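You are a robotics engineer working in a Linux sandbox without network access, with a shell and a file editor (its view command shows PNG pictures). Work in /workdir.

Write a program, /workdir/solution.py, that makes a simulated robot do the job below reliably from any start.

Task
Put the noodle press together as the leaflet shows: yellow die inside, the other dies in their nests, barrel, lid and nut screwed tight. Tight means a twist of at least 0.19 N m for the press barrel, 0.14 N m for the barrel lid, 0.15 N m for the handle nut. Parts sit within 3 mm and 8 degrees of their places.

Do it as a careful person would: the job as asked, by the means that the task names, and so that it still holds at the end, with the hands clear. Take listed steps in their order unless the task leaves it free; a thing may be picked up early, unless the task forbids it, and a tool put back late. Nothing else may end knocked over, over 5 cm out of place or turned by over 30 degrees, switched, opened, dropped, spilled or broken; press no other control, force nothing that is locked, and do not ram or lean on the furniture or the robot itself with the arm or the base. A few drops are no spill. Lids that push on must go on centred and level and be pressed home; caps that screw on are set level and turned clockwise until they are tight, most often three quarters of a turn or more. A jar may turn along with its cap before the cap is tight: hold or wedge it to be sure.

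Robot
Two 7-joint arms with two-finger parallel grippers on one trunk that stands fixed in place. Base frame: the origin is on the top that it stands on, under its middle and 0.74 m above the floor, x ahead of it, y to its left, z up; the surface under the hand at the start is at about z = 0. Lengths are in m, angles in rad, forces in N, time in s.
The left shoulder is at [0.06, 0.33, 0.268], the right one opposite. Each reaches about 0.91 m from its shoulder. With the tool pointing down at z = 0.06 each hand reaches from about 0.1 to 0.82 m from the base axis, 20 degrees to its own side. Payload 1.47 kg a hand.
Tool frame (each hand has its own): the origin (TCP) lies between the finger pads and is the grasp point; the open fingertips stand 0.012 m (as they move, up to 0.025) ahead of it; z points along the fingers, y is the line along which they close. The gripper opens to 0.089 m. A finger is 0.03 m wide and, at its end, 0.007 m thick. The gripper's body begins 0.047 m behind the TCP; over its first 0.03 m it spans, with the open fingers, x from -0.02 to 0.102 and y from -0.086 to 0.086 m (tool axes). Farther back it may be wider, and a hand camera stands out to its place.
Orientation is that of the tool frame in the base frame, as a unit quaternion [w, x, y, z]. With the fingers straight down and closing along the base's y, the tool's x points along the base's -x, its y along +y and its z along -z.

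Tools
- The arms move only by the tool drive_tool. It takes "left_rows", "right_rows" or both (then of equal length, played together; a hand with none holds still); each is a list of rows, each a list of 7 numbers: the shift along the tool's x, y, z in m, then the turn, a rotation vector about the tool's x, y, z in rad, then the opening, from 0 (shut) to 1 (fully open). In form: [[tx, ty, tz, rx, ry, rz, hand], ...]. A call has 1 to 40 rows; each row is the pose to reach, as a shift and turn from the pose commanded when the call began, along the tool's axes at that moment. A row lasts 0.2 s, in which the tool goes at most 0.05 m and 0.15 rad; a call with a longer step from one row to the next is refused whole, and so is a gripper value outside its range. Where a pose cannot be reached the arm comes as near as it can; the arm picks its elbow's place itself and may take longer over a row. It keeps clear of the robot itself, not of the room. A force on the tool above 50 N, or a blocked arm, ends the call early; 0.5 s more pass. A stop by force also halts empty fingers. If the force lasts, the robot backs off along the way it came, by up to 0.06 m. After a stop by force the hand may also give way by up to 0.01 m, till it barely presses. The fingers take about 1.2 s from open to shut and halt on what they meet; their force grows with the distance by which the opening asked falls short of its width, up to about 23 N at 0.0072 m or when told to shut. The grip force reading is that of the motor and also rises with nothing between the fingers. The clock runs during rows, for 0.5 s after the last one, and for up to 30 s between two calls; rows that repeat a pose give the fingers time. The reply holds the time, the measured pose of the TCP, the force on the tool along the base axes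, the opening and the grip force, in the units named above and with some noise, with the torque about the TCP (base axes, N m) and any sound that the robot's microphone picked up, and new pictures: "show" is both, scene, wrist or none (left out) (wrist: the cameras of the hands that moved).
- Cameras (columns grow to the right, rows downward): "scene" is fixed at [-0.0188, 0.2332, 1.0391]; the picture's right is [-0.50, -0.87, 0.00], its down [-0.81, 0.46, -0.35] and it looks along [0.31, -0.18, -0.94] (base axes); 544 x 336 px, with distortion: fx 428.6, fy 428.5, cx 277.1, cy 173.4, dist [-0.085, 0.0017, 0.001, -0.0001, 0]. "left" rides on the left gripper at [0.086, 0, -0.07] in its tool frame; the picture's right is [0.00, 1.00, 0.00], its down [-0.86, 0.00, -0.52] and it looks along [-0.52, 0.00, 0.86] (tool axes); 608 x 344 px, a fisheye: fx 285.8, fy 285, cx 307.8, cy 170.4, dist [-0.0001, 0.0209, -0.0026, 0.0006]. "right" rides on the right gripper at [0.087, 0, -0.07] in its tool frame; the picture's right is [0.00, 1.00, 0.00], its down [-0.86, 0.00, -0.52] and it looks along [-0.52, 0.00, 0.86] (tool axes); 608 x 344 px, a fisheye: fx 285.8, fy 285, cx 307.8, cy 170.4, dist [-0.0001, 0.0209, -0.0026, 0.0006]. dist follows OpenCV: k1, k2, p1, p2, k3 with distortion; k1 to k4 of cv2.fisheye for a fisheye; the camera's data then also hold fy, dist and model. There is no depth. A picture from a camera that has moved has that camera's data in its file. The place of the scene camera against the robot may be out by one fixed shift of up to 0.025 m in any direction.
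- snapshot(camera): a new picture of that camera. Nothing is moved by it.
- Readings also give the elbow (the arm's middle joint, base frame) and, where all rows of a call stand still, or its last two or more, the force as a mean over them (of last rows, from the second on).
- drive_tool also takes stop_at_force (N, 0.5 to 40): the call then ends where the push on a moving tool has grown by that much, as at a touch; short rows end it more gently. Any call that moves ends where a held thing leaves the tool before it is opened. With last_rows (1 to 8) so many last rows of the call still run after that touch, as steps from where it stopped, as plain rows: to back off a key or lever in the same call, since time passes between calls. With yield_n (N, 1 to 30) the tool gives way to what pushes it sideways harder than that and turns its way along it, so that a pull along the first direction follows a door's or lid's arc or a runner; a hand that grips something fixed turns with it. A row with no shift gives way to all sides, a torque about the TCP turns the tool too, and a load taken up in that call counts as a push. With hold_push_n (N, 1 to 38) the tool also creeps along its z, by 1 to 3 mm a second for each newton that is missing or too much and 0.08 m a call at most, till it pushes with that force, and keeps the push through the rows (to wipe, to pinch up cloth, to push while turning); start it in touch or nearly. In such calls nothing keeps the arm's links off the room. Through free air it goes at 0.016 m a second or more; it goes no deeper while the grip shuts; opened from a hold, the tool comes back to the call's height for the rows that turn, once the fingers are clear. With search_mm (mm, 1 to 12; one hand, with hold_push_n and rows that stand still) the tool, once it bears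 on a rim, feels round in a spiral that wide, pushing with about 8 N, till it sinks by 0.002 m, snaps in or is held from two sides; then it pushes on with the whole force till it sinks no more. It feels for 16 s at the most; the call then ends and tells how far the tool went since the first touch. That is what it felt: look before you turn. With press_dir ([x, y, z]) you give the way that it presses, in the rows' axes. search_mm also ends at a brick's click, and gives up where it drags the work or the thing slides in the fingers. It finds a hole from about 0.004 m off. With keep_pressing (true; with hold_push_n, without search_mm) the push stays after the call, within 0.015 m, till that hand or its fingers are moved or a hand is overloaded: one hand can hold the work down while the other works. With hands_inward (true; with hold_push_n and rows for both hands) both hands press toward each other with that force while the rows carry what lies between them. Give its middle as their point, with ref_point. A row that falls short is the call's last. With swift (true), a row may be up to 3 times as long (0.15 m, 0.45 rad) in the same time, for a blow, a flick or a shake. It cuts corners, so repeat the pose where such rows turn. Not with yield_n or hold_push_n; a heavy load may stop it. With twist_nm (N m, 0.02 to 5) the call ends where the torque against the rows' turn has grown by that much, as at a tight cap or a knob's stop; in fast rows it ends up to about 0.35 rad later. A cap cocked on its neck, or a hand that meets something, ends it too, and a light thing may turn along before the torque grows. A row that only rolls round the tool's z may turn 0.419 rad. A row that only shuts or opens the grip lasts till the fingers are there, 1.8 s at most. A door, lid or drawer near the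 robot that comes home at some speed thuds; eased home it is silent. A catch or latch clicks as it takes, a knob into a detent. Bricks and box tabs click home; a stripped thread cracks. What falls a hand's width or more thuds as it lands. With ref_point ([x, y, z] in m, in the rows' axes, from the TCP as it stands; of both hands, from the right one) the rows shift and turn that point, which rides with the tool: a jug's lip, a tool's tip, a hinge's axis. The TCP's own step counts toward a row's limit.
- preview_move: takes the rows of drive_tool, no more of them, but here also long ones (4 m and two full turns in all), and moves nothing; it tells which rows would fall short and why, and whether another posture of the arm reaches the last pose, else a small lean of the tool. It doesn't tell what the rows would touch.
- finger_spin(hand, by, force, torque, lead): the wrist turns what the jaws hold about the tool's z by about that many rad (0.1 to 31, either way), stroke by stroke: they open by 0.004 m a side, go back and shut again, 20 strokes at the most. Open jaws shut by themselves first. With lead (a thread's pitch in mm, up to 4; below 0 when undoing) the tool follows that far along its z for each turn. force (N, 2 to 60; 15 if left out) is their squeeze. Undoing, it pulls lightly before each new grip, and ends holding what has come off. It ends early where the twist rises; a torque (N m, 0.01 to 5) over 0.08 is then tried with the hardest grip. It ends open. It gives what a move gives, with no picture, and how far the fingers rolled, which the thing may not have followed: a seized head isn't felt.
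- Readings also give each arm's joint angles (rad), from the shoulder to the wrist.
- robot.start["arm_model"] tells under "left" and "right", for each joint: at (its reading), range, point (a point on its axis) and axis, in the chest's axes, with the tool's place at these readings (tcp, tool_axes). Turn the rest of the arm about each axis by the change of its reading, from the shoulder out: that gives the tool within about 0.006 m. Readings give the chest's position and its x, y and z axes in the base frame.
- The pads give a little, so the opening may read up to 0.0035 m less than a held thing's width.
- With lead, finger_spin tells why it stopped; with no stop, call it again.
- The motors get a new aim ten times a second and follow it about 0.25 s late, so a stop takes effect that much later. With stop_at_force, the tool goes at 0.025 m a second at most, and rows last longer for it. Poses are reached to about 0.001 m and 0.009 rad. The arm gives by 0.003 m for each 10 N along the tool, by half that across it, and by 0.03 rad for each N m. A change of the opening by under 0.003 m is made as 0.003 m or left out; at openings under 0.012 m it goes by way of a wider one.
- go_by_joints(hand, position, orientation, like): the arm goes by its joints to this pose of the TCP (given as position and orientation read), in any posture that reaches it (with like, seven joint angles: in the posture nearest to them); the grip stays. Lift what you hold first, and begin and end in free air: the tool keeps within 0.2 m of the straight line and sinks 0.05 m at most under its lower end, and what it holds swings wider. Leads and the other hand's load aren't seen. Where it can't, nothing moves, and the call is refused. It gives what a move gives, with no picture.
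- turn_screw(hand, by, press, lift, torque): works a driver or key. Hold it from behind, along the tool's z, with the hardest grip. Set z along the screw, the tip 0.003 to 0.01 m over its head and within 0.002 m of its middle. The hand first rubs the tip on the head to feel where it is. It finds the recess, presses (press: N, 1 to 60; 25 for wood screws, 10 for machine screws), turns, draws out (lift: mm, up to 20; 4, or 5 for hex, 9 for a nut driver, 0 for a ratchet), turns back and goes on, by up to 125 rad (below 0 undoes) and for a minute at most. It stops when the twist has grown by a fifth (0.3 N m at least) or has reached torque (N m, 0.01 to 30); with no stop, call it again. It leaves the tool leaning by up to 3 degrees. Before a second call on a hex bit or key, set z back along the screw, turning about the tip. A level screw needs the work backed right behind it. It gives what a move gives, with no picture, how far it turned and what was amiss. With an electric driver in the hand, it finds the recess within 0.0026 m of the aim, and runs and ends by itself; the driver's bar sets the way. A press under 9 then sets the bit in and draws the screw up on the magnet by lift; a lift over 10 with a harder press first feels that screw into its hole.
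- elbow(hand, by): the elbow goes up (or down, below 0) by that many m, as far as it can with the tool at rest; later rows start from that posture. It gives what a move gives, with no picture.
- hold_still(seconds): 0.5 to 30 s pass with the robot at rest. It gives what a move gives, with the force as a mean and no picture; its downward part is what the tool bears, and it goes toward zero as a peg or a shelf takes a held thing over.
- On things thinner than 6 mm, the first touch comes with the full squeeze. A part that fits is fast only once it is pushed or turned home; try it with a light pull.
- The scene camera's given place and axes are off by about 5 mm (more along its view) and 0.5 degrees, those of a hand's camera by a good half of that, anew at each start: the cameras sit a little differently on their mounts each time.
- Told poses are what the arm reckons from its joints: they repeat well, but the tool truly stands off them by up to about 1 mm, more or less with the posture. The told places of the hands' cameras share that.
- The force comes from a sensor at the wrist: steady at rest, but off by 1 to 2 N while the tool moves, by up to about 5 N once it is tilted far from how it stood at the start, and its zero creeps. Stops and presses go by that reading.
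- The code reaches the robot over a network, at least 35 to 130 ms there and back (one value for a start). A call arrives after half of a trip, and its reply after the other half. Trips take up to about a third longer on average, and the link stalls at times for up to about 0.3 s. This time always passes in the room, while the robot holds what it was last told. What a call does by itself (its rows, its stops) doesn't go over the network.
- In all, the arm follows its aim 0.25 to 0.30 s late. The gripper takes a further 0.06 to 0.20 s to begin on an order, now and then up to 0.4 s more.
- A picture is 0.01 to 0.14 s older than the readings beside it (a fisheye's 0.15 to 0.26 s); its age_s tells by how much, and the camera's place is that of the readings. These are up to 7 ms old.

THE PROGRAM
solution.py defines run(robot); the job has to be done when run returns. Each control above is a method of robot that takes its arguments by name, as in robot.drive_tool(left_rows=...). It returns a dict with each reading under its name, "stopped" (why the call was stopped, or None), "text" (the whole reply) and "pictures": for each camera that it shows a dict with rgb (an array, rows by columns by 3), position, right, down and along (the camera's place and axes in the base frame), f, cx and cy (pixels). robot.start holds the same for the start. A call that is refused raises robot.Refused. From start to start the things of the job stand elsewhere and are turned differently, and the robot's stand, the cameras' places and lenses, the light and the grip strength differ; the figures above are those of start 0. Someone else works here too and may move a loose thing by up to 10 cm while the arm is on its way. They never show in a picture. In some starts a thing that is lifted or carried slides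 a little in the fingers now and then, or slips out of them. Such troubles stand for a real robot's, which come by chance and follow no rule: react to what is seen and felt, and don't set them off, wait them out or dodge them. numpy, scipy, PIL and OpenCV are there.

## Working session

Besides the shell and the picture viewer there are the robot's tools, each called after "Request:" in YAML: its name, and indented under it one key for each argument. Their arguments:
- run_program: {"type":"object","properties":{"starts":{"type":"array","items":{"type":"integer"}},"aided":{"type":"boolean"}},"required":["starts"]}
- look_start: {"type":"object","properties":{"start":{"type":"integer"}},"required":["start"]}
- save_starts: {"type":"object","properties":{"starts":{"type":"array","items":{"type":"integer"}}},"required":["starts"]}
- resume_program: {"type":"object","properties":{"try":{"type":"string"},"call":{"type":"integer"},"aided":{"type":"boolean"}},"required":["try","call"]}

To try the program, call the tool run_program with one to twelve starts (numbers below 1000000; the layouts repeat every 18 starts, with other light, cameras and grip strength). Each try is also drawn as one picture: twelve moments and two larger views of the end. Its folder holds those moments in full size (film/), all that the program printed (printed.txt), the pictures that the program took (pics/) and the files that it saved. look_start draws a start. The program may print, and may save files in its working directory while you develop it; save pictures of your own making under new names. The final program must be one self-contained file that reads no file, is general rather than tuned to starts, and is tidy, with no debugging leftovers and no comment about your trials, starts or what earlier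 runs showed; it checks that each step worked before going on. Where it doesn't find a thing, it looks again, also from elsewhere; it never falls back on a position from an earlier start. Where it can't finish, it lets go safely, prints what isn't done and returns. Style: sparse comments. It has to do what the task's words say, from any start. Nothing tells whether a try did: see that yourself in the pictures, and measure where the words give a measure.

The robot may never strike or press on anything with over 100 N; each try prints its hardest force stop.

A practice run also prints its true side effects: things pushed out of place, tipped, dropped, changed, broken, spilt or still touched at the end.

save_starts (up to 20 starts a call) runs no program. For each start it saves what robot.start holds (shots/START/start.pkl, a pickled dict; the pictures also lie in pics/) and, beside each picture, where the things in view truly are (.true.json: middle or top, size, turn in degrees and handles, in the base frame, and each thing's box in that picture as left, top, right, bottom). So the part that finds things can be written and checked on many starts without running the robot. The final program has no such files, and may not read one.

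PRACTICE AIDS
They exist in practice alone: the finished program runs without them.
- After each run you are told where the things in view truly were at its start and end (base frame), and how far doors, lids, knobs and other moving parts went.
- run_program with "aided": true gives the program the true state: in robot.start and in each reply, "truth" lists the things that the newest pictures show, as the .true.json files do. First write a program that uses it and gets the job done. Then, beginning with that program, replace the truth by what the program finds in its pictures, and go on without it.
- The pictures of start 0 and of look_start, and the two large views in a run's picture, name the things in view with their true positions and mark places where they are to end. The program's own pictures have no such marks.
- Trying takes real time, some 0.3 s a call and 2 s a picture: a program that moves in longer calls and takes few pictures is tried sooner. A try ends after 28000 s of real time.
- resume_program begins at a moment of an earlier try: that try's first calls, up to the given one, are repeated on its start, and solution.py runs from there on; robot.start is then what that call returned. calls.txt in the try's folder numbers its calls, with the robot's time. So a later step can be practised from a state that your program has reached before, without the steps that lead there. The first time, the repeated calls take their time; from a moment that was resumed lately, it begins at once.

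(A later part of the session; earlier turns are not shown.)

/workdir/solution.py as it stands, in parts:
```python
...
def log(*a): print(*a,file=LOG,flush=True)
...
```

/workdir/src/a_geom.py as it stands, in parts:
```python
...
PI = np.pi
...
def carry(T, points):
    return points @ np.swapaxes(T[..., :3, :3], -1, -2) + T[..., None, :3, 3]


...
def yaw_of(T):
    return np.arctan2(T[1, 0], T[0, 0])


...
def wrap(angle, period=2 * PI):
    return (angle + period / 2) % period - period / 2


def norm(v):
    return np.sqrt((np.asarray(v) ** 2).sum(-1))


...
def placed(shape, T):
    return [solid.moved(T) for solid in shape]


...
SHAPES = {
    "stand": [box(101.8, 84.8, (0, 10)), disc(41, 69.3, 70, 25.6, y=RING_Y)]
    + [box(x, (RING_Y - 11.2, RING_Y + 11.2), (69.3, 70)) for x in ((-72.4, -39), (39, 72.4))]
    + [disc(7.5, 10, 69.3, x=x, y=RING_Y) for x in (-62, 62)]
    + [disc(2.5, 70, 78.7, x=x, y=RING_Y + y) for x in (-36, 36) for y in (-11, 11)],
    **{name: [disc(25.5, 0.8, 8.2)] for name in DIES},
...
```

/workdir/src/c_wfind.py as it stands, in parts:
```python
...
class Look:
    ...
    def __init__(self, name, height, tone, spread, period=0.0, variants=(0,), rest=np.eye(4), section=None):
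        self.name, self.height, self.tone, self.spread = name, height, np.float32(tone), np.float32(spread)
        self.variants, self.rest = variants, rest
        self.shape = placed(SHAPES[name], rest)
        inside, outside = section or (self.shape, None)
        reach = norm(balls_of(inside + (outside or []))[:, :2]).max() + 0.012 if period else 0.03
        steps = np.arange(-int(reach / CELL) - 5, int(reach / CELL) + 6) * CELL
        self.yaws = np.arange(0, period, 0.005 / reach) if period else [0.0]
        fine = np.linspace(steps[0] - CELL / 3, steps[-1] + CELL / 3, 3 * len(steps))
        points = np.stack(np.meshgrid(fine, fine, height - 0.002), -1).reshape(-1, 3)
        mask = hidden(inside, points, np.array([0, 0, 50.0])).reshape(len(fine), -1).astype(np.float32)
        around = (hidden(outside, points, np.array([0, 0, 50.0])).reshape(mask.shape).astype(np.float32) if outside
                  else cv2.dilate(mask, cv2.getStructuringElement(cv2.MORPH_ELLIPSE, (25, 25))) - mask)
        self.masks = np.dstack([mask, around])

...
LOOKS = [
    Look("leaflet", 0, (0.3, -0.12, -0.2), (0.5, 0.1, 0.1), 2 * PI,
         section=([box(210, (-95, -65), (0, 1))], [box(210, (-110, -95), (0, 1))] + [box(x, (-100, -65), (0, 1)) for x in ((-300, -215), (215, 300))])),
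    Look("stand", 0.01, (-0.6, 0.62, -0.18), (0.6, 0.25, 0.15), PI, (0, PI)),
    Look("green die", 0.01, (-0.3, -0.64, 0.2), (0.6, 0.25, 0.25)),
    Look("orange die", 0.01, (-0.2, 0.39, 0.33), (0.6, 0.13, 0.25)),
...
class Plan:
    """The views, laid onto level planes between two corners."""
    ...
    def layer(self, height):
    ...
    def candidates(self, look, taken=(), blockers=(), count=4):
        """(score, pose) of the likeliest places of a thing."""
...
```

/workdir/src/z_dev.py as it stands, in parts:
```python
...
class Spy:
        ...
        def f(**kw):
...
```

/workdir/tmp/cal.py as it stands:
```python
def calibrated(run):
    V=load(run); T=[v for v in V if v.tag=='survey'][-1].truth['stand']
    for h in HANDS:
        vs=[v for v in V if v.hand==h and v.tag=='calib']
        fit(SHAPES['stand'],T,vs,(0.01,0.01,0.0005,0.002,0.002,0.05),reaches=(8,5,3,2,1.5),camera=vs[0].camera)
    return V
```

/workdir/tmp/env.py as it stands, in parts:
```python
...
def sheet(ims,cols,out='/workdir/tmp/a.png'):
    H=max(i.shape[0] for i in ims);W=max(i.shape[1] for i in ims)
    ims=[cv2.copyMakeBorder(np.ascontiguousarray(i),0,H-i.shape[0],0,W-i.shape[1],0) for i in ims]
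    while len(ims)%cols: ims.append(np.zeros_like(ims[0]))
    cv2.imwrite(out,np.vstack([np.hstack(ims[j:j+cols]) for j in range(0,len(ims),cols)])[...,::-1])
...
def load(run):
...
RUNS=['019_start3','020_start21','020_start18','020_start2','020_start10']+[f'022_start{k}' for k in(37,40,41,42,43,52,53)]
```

```bash
cd /workdir && python3 - <<'E'
s=open('src/c_wfind.py').read()
s=s.replace("height - 0.002), -1)","height - 0.004), -1)")
s=s.replace("self.yaws = np.arange(0, period, 0.005 / reach) if period else [0.0]","self.yaws = -np.arange(0, period, 0.002 / reach + 0.025) if period else [0.0]")
s=s.replace('''(0.5, 0.1, 0.1), 2 * PI,''','''(0.5, 0.1, 0.1), PI,''')
open('src/c_wfind.py','w').write(s)
E
cat > tmp/t10.py <<'E'
exec(open('tmp/env.py').read()); exec(open('tmp/cal.py').read())
def mid(n,T): return carry(T,np.array([[0,0,0.04 if n=='barrel' else 0]]))[0]
out={}
for run in RUNS[int(sys.argv[1])::2]:
    V=calibrated(run); vs=[v for v in V if v.tag=='survey']; th=vs[-1].truth; P=Plan(vs,(-0.2,-0.85),(0.85,0.85)); taken=[]
    for look in LOOKS:
        t=time.time(); c=P.candidates(look,taken,taken); n=look.name
        def who(T):
            d,k=min((norm(mid(n,T)[:2]-mid(k,X)[:2]),k) for k,X in th.items() if k!='rest')
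            return (k if d<0.02 else '-'),d,np.degrees(wrap(yaw_of(T)-yaw_of(th[n])))
        out[run,n]=[(s,k,m,*who(T)) for s,k,m,T in c],time.time()-t
        if n in('leaflet','stand'): taken+=placed(SHAPES[n],th[n])
pickle.dump(out,open(f'tmp/det{sys.argv[1]}.pkl','wb'))
E
cat > tmp/t11.py <<'E'
import pickle,numpy as np
D={**pickle.load(open('tmp/det0.pkl','rb')),**pickle.load(open('tmp/det1.pkl','rb'))}
for n in dict.fromkeys(k[1] for k in D):
    C=[D[k][0] for k in D if k[1]==n]; f=lambda c:c[0]*c[1]**0.5
    ok=[max([c for c in x if c[3]==n],key=f,default=None) for x in C]; bad=[max([c for c in x if c[3]!=n],key=f,default=(0,0,0,'')) for x in C]
    print(f'{n:12} miss',sum(o is None for o in ok),'t',round(np.mean([D[k][1] for k in D if k[1]==n]),1),'err',round(1000*max(o[4] for o in ok if o),1),'true',' '.join(f'{f(o):.2f}' if o else '----' for o in ok))
    print(' '*31,'false',' '.join(f'{f(b):.2f}' for b in bad),{b[3] for b in bad})
    if n in('stand','holder','handle','barrel','leaflet'): print(' '*31,'yaw  ',' '.join(f'{o[5]:4.0f}' if o else '----' for o in ok))
E
export OMP_NUM_THREADS=1 OPENBLAS_NUM_THREADS=1; (python3 tmp/t10.py 0 & python3 tmp/t10.py 1; wait); python3 tmp/t11.py
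```

```text
leaflet      miss 0 t 8.0 err 3.1 true 0.43 0.42 0.58 0.61 0.50 0.46 0.45 0.59 0.60 0.55 0.44 0.64
                                false 0.26 0.20 0.23 0.21 0.22 0.21 0.22 0.24 0.26 0.25 0.25 0.24 {'-'}
                                yaw     -0    0   -0   -0   -1    0   -1   -0   -0   -0   -0    0
stand        miss 0 t 5.1 err 2.5 true 0.53 0.36 0.47 0.42 0.54 0.49 0.43 0.45 0.48 0.48 0.51 0.52
                                false 0.10 0.00 0.14 0.13 0.11 0.13 0.12 0.11 0.10 0.10 0.12 0.11 {'', '-'}
                                yaw     -1    0   -0    0   -0    0   -1   -0   -0   -0    0   -0
green die    miss 0 t 0.1 err 2.2 true 0.53 0.38 0.53 0.55 0.67 0.52 0.54 0.57 0.54 0.48 0.58 0.54
                                false 0.00 0.00 0.00 0.00 0.00 0.00 0.00 0.00 0.00 0.00 0.00 0.00 {''}
orange die   miss 0 t 0.1 err 1.5 true 0.52 0.37 0.45 0.37 0.42 0.42 0.45 0.40 0.50 0.59 0.57 0.39
                                false 0.00 0.00 0.00 0.00 0.00 0.00 0.00 0.00 0.00 0.00 0.00 0.00 {''}
blue die     miss 0 t 0.1 err 2.4 true 0.69 0.51 0.64 0.60 0.64 0.56 0.60 0.64 0.62 0.38 0.67 0.65
                                false 0.00 0.00 0.00 0.00 0.00 0.00 0.00 0.00 0.00 0.00 0.00 0.00 {''}
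yellow die   miss 0 t 0.1 err 3.7 true 0.58 0.27 0.52 0.57 0.48 0.43 0.51 0.44 0.55 0.56 0.57 0.48
                                false 0.00 0.00 0.00 0.00 0.00 0.00 0.00 0.00 0.00 0.00 0.00 0.00 {''}
gasket       miss 0 t 1.4 err 1.9 true 0.40 0.31 0.42 0.33 0.42 0.37 0.35 0.21 0.35 0.34 0.41 0.28
                                false 0.12 0.00 0.00 0.08 0.00 0.00 0.00 0.00 0.00 0.00 0.11 0.11 {'', 'orange die'}
plunger      miss 0 t 0.2 err 2.9 true 0.40 0.44 0.49 0.46 0.48 0.44 0.48 0.45 0.53 0.42 0.42 0.46
                                false 0.07 0.07 0.13 0.15 0.00 0.00 0.07 0.07 0.00 0.00 0.00 0.08 {'', '-', 'lid'}
buffer ring  miss 0 t 0.2 err 2.7 true 0.42 0.42 0.49 0.45 0.48 0.42 0.43 0.37 0.55 0.39 0.45 0.51
                                false 0.25 0.26 0.28 0.28 0.25 0.26 0.26 0.24 0.28 0.25 0.22 0.25 {'nut'}
nut          miss 0 t 0.2 err 2.4 true 0.56 0.44 0.57 0.53 0.53 0.53 0.63 0.45 0.57 0.56 0.45 0.54
                                false 0.29 0.32 0.40 0.28 0.46 0.37 0.26 0.25 0.42 0.24 0.41 0.42 {'buffer ring'}
lid          miss 0 t 0.2 err 2.3 true 0.43 0.44 0.45 0.50 0.49 0.47 0.44 0.48 0.47 0.54 0.52 0.36
                                false 0.20 0.27 0.19 0.20 0.28 0.18 0.21 0.23 0.19 0.17 0.18 0.15 {'plunger', '-', 'holder'}
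holder       miss 0 t 2.4 err 2.4 true 0.36 0.28 0.26 0.27 0.20 0.20 0.31 0.27 0.30 0.24 0.35 0.27
                                false 0.10 0.10 0.09 0.08 0.11 0.08 0.12 0.07 0.06 0.11 0.09 0.08 {'blue die', '-', 'lid'}
                                yaw    179 -178   -0 -180   -1  179  177   -1  180    2 -178    1
barrel       miss 0 t 2.1 err 5.2 true 0.31 0.21 0.19 0.33 0.35 0.29 0.33 0.35 0.37 0.32 0.36 0.31
                                false 0.17 0.28 0.16 0.19 0.23 0.20 0.20 0.19 0.21 0.19 0.21 0.19 {'-'}
                                yaw     23  177 -135    7   -0    2   23   32   -2   -5   10   -3
handle       miss 0 t 2.5 err 1.9 true 0.41 0.40 0.32 0.41 0.48 0.37 0.46 0.33 0.49 0.42 0.33 0.32
                                false 0.19 0.06 0.00 0.08 0.22 0.09 0.06 0.07 0.11 0.17 0.09 0.14 {'', '-'}
                                yaw     -0  179    0  179    0   -0   -0  180   -0   -0    1  180
```

```bash
cd /workdir && cat > tmp/t12.py <<'E'
exec(open('tmp/env.py').read()); exec(open('tmp/cal.py').read())
ims=[]
for run in [RUNS[2],RUNS[4],RUNS[8]]:
    V=calibrated(run); vs=[v for v in V if v.tag=='survey']; th=vs[-1].truth; P=Plan(vs,(-0.2,-0.85),(0.85,0.85)); taken=[s for n in('leaflet','stand') for s in placed(SHAPES[n],th[n])]
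    look=LOOKS[-2]; c=P.candidates(look,taken,taken)
    w,t,e=P.layer(0.03); im=sum(a[...,None]*(np.exp(b@np.linalg.inv(TO_TONE))) for a,b in zip(w,t))*(150,125,90); im=np.clip(im,0,255).astype(np.uint8)
    for s,k,m,T in c:
        p=[tuple(((q[:2]-(-0.2,-0.85))/CELL).astype(int).tolist()) for q in carry(T,np.array([[0,0,0],[0,0,0.08]]))]; cv2.arrowedLine(im,*p,(255,0,255),1); cv2.putText(im,f'{s:.2f} {k:.2f}',p[0],0,0.4,(0,0,255))
    ims.append(im)
sheet(ims,3)
E
python3 tmp/t12.py
```

```text
(no output)
```

View /workdir/tmp/a.png

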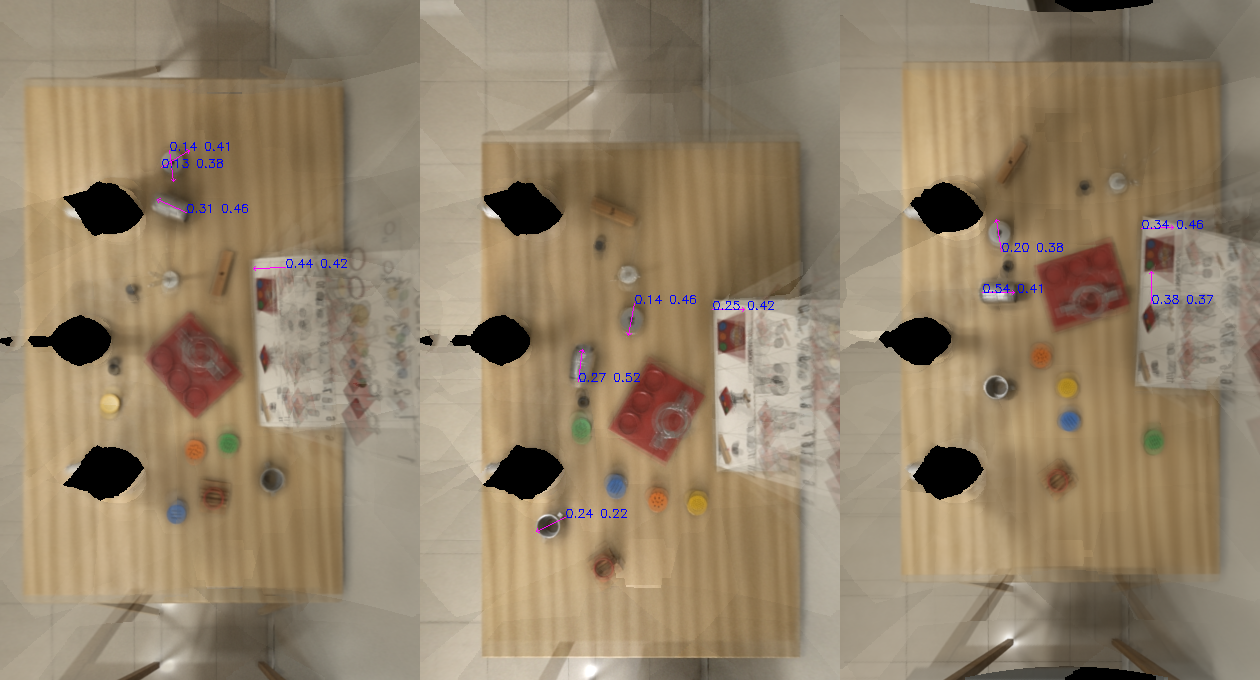

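```bash
cd /workdir
cat explib.py; for r in 010 011 016; do echo "--- $r"; python3 - <<E
s=open('runs/${r}_start13/solution.py').read()
i=s.rfind('def run(')
print(s[i:][:3800])
E
done
```

```text
--- 010
def run(robot):
    b=Bot(robot); L='left'; Rr='right'
    a,S=stand(b); C=S(0,0.037)
    b.move('right',[0.35,-0.45,0.3],down())
    n='die holder'; log('=====',n)
    pick(b,L,b.c(n)[:2],0.059,0.014,np.radians(b.T[n]['yaw'])%np.pi)
    go(b,L,[*C,0.12],(a%np.pi),0.16)
    lower(b,L,0.035)
    b.grip(L,0.08); up(b,L,0.06); state(b,n); C=b.c(n)[:2]
    n='thin noodle die'; log('=====',n)
    pick(b,L,b.c(n)[:2],0.051,0.005,0.3)
    go(b,L,[*C,0.13],0.3,0.16)
    lower(b,L,0.03)
    b.grip(L,0.06); up(b,L,0.06); state(b,n)
    n='barrel gasket'; log('=====',n)
    y=np.radians(b.T[n]['yaw']+90)%np.pi; Y=lambda y:np.array([-np.sin(y),np.cos(y)])
    b.g[L]=0.016/0.0888; go(b,L,[*(b.c(n)[:2]+0.0211*Y(y)),0.048],y); lower(b,L,0.012,F=2,step=0.001); b.grip(L,0)
    b.snap(L,'held')
    go(b,L,[*(C+0.0211*Y(0.3)),0.13],0.3,0.16); b.snap(L,'hover'); state(b,n)
    lower(b,L,0.03);  state(b,n)
    up(b,L,0.001); b.grip(L,0.014); up(b,L,0.06); b.snap(L,'after'); state(b,n)
    go(b,L,[0.35,0.4,0.3],0.3)
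    n='press barrel'; log('=====',n)
    y=np.radians(b.T[n]['yaw'])
    pick(b,Rr,b.c(n)[:2],0.055,0.012,y,wopen=0.08)
    hd=-0.65; X=np.array([0.30,-0.52]); u=np.array([np.cos(hd),np.sin(hd)])
    go(b,Rr,[*X,0.045],hd,0.16); lower(b,Rr,0.02); b.grip(Rr,0.08); up(b,Rr,0.08); state(b)
    c=b.c(n); R=down(hd,np.radians(50)); z=R[:,2]
    b.move(Rr,c-z*0.09,R); b.fine(Rr,c-z*0.008,R); b.grip(Rr,0.04)
    up(b,Rr,0.06); R=down(hd,np.radians(-40)); z=R[:,2]
    b.move(Rr,np.array([*X,0.07])-z*0.008,R)
    b.move(Rr,np.array([*X,0.03])-z*0.008,R,v=0.002,stop_at_force=4); b.grip(Rr,0.08)
    b.move(Rr,b.pose(Rr)[0]-z*0.08,R); state(b,n)
    home(b,Rr); go(b,Rr,[*b.c(n)[:2],0.13],hd,0.13)
    pick(b,Rr,b.c(n)[:2],0.052,0.048,hd,z=0.13)
    go(b,Rr,[*C,0.18],0.0,0.22)
    lower(b,Rr,0.04,F=5); state(b,n,'barrel gasket')
    spin(b,Rr,by=25.0,force=20,torque=0.25,lead=3); state(b,n,'press stand','die holder','barrel gasket')
    b.grip(Rr,0.08); up(b,Rr,0.08); b.snap(Rr,'after'); C=b.c(n)[:2]
    home(b,Rr)
    n='press plunger'; log('=====',n)
    pick(b,Rr,b.c(n)[:2],0.01,0.095,-0.3,wopen=0.04,z=0.2); b.snap(Rr,'held')
    go(b,Rr,[*C,0.30],-0.3,0.31); b.snap(Rr,'hover')
    lower(b,Rr,0.06,F=4); lower(b,Rr,0.06,F=4); b.grip(Rr,0.04); up(b,Rr,0.08); b.snap(Rr,'after'); state(b,n)
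    log('CALLMARK',b.last['t'])
    n='barrel lid'; log('=====',n)
    pick(b,Rr,b.c(n)[:2],0.059,0.007,0.3,z=0.28); b.snap(Rr,'held')
    go(b,Rr,[*C,0.26],-0.3,0.28); b.snap(Rr,'hover')
    lower(b,Rr,0.08,F=5); state(b,n,'press plunger'); b.snap(Rr,'on')
    spin(b,Rr,by=25.0,force=20,torque=0.2,lead=3); state(b,n,'press stand','press barrel','press plunger')
    b.grip(Rr,0.08); up(b,Rr,0.08); b.snap(Rr,'after'); home(b,Rr)
    n='buffer ring'; log('=====',n)
    pick(b,Rr,b.c(n)[:2],0.028,0.003,0.3,z=0.28); b.snap(Rr,'held')
    go(b,Rr,[*C,0.26],-0.3,0.28); b.snap(Rr,'hover')
    lower(b,Rr,0.08,F=5); state(b,n,'press plunger'); b.snap(Rr,'on')
    b.grip(Rr,0.05); up(b,Rr,0.08); b.snap(Rr,'after'); state(b,n,'press plunger')
    log('CALLMARK',b.last['t'])
    b.save()

--- 011
def run(robot):
    b=Bot(robot) if 'left_position' in robot.start else None
    if b is None:
        r=robot.hold_still(seconds=0.5); r['truth']=robot.start['truth']; robot.start=r; b=Bot(robot)
    L='left'; Rr='right'; b.g[Rr]=0.6; state(b)
    C=np.array([0.445,0.043]); a=np.radians(-71)
    n='barrel lid'
    pick(b,Rr,C,0.059,0.16,-0.3,z=0.26)
    spin(b,Rr,by=6.0,force=20,torque=0.2,lead=3); state(b,n,'press stand','press barrel','die holder')
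    b.grip(Rr,0.08); up(b,Rr,0.08); home(b,Rr)
    n='press handle'; log('=====',n)
    pick(b,Rr,[0.437,-0.397],0.024,0.003,np.radians(-97),z=0.28); b.snap(Rr,'held')
    y=np.radians(120-180)
    go(b,Rr,[*C,0.25],y,0.28); b.snap(Rr,'hover')
    lower(b,Rr,0.05,F=4); state(b,n,'press plunger'); b.snap(Rr,'on')
    b.move(Rr,b.pose(Rr)[0],down(a)); state(b,n,'press plunger')
    b.grip(Rr,0.04); up(b,Rr,0.06); b.snap(Rr,'after'); state(b,n,'press plunger')
    n='handle nut'; log('=====',n)
    pick(b,Rr,[0.244,-0.234],0.026,0.004,0.3,z=0.28); b.snap(Rr,'held')
    go(b,Rr,[*C,0.27],-0.3,0.28); b.snap(Rr,'hover')
    lower(b,Rr,0.05,F=4); state(b,n,'press plunger'); b.snap(Rr,'on')
    log('CALLMARK',b.last['t'])
    for i in range(5):
        spin(b,Rr,by=12.0,force=20,torque=0.2,lead=1.25); state(b,n,'press handle','press plunger')
        if b.last['stopped']: break
    b.grip(Rr,0.05); up(b,Rr,0.06); b.snap(Rr,'after')
    b.save()

--- 016
def run(robot):
    r=robot.hold_still(seconds=0.5); r['truth']=robot.start['truth']; robot.start=r; b=Bot(robot)
    L='left'; Rr='right'; state(b,'barrel lid')
    C=np.array([0.445,0.043]); b.g[Rr]=0.08/0.0888
    pick(b,Rr,C,0.059,0.158,-0.3,z=0.26)
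    spin(b,Rr,by=6.0,force=20,torque=0.2,lead=3); state(b,'barrel lid')
    q7=b.last['right_joint angles'][6]; d=-2.0-q7; n=int(abs(d)/0.4)+1; b.grip(Rr,0.075)
    b.drive(Rr,[[0,0,0,0,0,d*k/n,b.g[Rr]] for k in range(1,n+1)]); log(b.brief(Rr)); b.grip(Rr,0.05)
    for i in range(22):
        b.drive(Rr,[[0,0,0,0,0,0.04,b.g[Rr]]]+[[0,0,0,0,0,0.04,b.g[Rr]]]*2); b.snap('scene','s')
        log(i,b.last['right_joint angles'][6],b.last['right_torque'],b.last['right_ft_force'],[b.T[n]['yaw'] for n in('barrel lid','press barrel','die holder','press stand')]); sounds(b)
    b.grip(Rr,0.08); up(b,Rr,0.08)
```

```bash
cd /workdir && grep -n -A9 -E '^def (pick|lower|spin)' runs/010_start13/solution.py | cut -c1-220 | head -40; cat > tmp/x.py <<'E'
import re
for r,a,b in[('010_start13','===== buffer ring','CALLMARK'),('011_start13','===== press handle','CALLMARK')]:
    s=open(f'runs/{r}/log.txt').read(); i=s.index(a); print('\n'.join(l[:170] for l in s[i:s.index(b,i)].split('\n')[-14:]))
E
python3 tmp/x.py; for r in 012 013 014 015; do grep -l -i "hold\|horiz" runs/${r}_start13/solution.py; done; python3 - <<'E'
s=open('/workdir/runs/013_start13/solution.py').read(); print(s[s.rfind('def run('):][:1800])
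E
```

```text
83:def pick(b,h,xy,w,ztip,yaw,wopen=None,squeeze=0.008,z=0.22):
84-    b.g[h]=min((wopen or w+0.02)/0.0888,1)
85-    go(b,h,[*xy,ztip+tip(w)+0.03],yaw,z)
86-    b.fine(h,np.array([*xy,ztip+tip(w)]),down(yaw))
87-    b.grip(h,max(w-squeeze,0))
88:def lower(b,h,dz,F=4,step=0.002):
89-    n=min(int(dz/step+0.5),40)
90-    b.drive(h,[[0,0,dz*k/n,0,0,0,b.g[h]] for k in range(1,n+1)],stop_at_force=F); log('lower',b.brief(h))
91-def up(b,h,dz):
92-    p,R=b.pose(h); b.move(h,p+[0,0,dz],R)
93-def sounds(b):
94-    for l in b.last['text'].split('\n'):
95-        if not l.startswith(('left_','right_','chest','t:','truth')): log('   TXT',l[:400])
96-
97:def spin(b,h,**kw):
98-    b.last=b.r.finger_spin(hand=h,**kw); log('spin',kw,b.brief(h),b.last[h+'_joint angles'][6]); sounds(b)
99-def home(b,h,yaw=0.0,p=None):
100-    sg=1 if h=='left' else -1
101-    p0,R0=b.pose(h)
102-    if p0[2]<0.25: b.move(h,[p0[0],p0[1],0.25],R0)
103-    b.last=b.r.go_by_joints(hand=h,position=p or [0.36,0.36*sg,0.33],orientation=q_of(down(yaw)),like=[0.6,-0.6,-0.5,2.2,-0.3,1.4,-2.6+sg*yaw]); log('home',b.brief(h),b.last[h+'_joint angles']); sounds(b)
104-
105:def spin(b,h,**kw):
106-    b.last=b.r.finger_spin(hand=h,**kw); log('spin',kw,b.brief(h),b.last[h+'_joint angles'][6]); sounds(b)
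107-def run(robot):
108-    b=Bot(robot); L='left'; Rr='right'
109-    a,S=stand(b); C=S(0,0.037)
110-    b.move('right',[0.35,-0.45,0.3],down())
111-    n='die holder'; log('=====',n)
112-    pick(b,L,b.c(n)[:2],0.059,0.014,np.radians(b.T[n]['yaw'])%np.pi)
113-    go(b,L,[*C,0.12],(a%np.pi),0.16)
114-    lower(b,L,0.035)
right -> [ 0.2454 -0.0467  0.28  ] t=397.6 p=[0.246, -0.0464, 0.2795] q=[0.0, -0.151, 0.989, 0.0] F=[-0.4, 0.4, -0.8] T=[-0.08, -0.05, 0.02] w=0.0252 gf=16.2 stop=None
right -> [0.445 0.043 0.28 ] t=399.4 p=[0.446, 0.0428, 0.2793] q=[0.001, 0.151, 0.988, 0.0] F=[-0.2, 0.5, -0.6] T=[-0.11, -0.03, 0.01] w=0.0252 gf=16.6 stop=None
right -> [0.445 0.043 0.26 ] t=400.4 p=[0.4438, 0.0436, 0.261] q=[0.0, 0.15, 0.989, -0.002] F=[-0.1, 0.2, -0.8] T=[-0.05, 0.0, 0.02] w=0.0252 gf=16.5 stop=None
right -> [0.445 0.043 0.26 ] t=401.5 p=[0.4454, 0.0425, 0.2598] q=[0.0, 0.15, 0.989, -0.002] F=[-0.1, 0.0, -0.7] T=[-0.01, 0.0, 0.02] w=0.0252 gf=16.5 stop=None
right -> [0.445 0.043 0.26 ] t=402.3 p=[0.4449, 0.0429, 0.26] q=[-0.003, 0.15, 0.989, 0.004] F=[0.3, 0.5, -0.8] T=[-0.09, 0.06, 0.02] w=0.0252 gf=16.7 stop=None
right -> [0.445 0.043 0.26 ] t=403.2 p=[0.4452, 0.043, 0.2597] q=[0.001, 0.149, 0.989, -0.003] F=[0.0, 0.2, -0.8] T=[-0.04, 0.02, 0.02] w=0.0252 gf=16.8 stop=None
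lower t=409.3 p=[0.4454, 0.0431, 0.212] q=[0.001, 0.149, 0.989, -0.003] F=[0.0, 0.2, -0.4] T=[-0.04, 0.04, 0.01] w=0.0276 gf=27.7 stop=stopped in row 27 (right hand): the
   TRUTH {'name': 'buffer ring', 'centre': [0.445, 0.043, 0.191], 'size': [0.028, 0.028, 0.012], 'yaw': 21.0, 'tilt': 0, 'foot_top_z': [0.185, 0.197]}
   TRUTH {'name': 'press plunger', 'centre': [0.445, 0.043, 0.147], 'size': [0.044, 0.044, 0.132], 'yaw': 120.0, 'tilt': 0, 'foot_top_z': [0.081, 0.214]}
grip 0.05 t=410.8 p=[0.4454, 0.0431, 0.2117] q=[0.001, 0.149, 0.989, -0.003] F=[0.1, 0.2, -0.5] T=[-0.05, 0.03, 0.02] w=0.0496 gf=0.1 stop=None
right -> [0.4454 0.0431 0.2917] t=411.9 p=[0.445, 0.043, 0.2914] q=[0.001, 0.149, 0.989, -0.003] F=[-0.1, -0.1, -0.9] T=[-0.01, 0.01, 0.01] w=0.0496 gf=0.0 stop=None
   TRUTH {'name': 'buffer ring', 'centre': [0.445, 0.043, 0.177], 'size': [0.028, 0.028, 0.012], 'yaw': 25.0, 'tilt': 0, 'foot_top_z': [0.171, 0.183]}
   TRUTH {'name': 'press plunger', 'centre': [0.445, 0.043, 0.147], 'size': [0.044, 0.044, 0.132], 'yaw': 120.0, 'tilt': 0, 'foot_top_z': [0.081, 0.213]}

right -> [ 0.244  -0.234   0.0288] t=483.1 p=[0.2447, -0.2334, 0.0282] q=[0.0, -0.148, 0.989, 0.0] F=[-0.2, -0.2, -0.5] T=[0.01, -0.04, 0.01] w=0.0464 gf=0.1 stop=None
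right -> [ 0.244  -0.234   0.0288] t=484.0 p=[0.244, -0.2344, 0.0294] q=[0.0, -0.152, 0.988, 0.0] F=[-0.3, 0.2, -0.6] T=[-0.05, -0.05, 0.01] w=0.0464 gf=0.0 stop=None
right -> [ 0.244  -0.234   0.0288] t=484.8 p=[0.2441, -0.2343, 0.0295] q=[0.001, -0.148, 0.989, 0.0] F=[-0.1, 0.3, -0.7] T=[-0.06, -0.02, 0.01] w=0.0464 gf=0.1 stop=None
grip 0.018 t=486.9 p=[0.244, -0.2344, 0.0294] q=[0.0, -0.148, 0.989, 0.0] F=[-0.2, 0.1, -0.5] T=[-0.04, -0.03, 0.0] w=0.0256 gf=27.1 stop=None
right -> [ 0.244  -0.2344  0.28  ] t=488.8 p=[0.2431, -0.234, 0.2797] q=[0.002, -0.149, 0.989, -0.002] F=[-0.1, 0.1, -0.6] T=[-0.03, -0.02, 0.01] w=0.0256 gf=27.1 stop=No
right -> [0.445 0.043 0.28 ] t=491.9 p=[0.4446, 0.0421, 0.2802] q=[-0.001, 0.149, 0.989, 0.002] F=[-0.2, 0.3, -0.6] T=[-0.05, -0.03, 0.01] w=0.0256 gf=26.7 stop=None
right -> [0.445 0.043 0.27 ] t=492.8 p=[0.4454, 0.0428, 0.2695] q=[-0.002, 0.149, 0.989, -0.001] F=[-0.2, 0.4, -1.0] T=[-0.07, -0.02, 0.01] w=0.0256 gf=27.8 stop=None
right -> [0.445 0.043 0.27 ] t=494.4 p=[0.4455, 0.0435, 0.2698] q=[0.004, 0.149, 0.989, 0.001] F=[-0.2, 0.4, -0.8] T=[-0.07, -0.02, 0.01] w=0.0256 gf=26.9 stop=None
right -> [0.445 0.043 0.27 ] t=495.3 p=[0.4455, 0.0436, 0.2697] q=[-0.002, 0.149, 0.989, -0.002] F=[-0.2, 0.4, -0.9] T=[-0.07, -0.02, 0.01] w=0.0256 gf=27.6 stop=None
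right -> [0.445 0.043 0.27 ] t=496.2 p=[0.4448, 0.0426, 0.27] q=[-0.001, 0.154, 0.988, 0.003] F=[-0.2, 0.4, -0.7] T=[-0.09, -0.04, 0.02] w=0.0256 gf=27.4 stop=None
lower t=500.7 p=[0.445, 0.0427, 0.2382] q=[-0.001, 0.154, 0.988, 0.002] F=[0.2, 0.2, 0.4] T=[-0.1, -0.03, 0.02] w=0.0256 gf=27.1 stop=stopped in row 19 (right hand): the 
   TRUTH {'name': 'handle nut', 'centre': [0.444, 0.043, 0.217], 'size': [0.026, 0.025, 0.017], 'yaw': -116.0, 'tilt': 0, 'foot_top_z': [0.209, 0.226]}
   TRUTH {'name': 'press plunger', 'centre': [0.444, 0.043, 0.147], 'size': [0.044, 0.044, 0.132], 'yaw': 115.0, 'tilt': 0, 'foot_top_z': [0.081, 0.214]}

runs/012_start13/solution.py
runs/013_start13/solution.py
runs/014_start13/solution.py
runs/015_start13/solution.py
def run(robot):
    r=robot.hold_still(seconds=0.5); r['truth']=robot.start['truth']; robot.start=r; b=Bot(robot)
    L='left'; Rr='right'; b.g[Rr]=0.018/0.0888; state(b,'press handle','handle nut','press plunger')
    log(b.brief(Rr),b.last['right_joint angles'])
    for i in range(9):
        q7=b.last['right_joint angles'][6]
        d=2.9-q7; n=int(d/0.3)+1
        g=b.g[Rr]
        b.drive(Rr,[[0,0,0,0,0,0,g]]*4,hold_push_n=[10,20,30][min(i,2)],keep_pressing=True); log('push',b.brief(Rr))
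        b.drive(Rr,[[0,0,0,0,0,d*k/n,g] for k in range(1,n+1)],hold_push_n=[10,20,30][min(i,2)],twist_nm=0.2); log('turn',round(d,2),b.brief(Rr),b.last['right_joint angles'][6]); sounds(b)
        st=b.last['stopped']
        state(b,'handle nut','press handle')
        if st: break
        b.grip(Rr,0.036)
        p,R=b.pose(Rr)
        d=-2.9-b.last['right_joint angles'][6]; n=int(-d/0.4)+1
        b.drive(Rr,[[0,0,-0.002,0,0,d*k/n,b.g[Rr]] for k in range(1,n+1)])
        b.grip(Rr,0.018)
    b.grip(Rr,0.05); up(b,Rr,0.06)
    state(b,'handle nut','press handle','press plunger')
    b.save()
```

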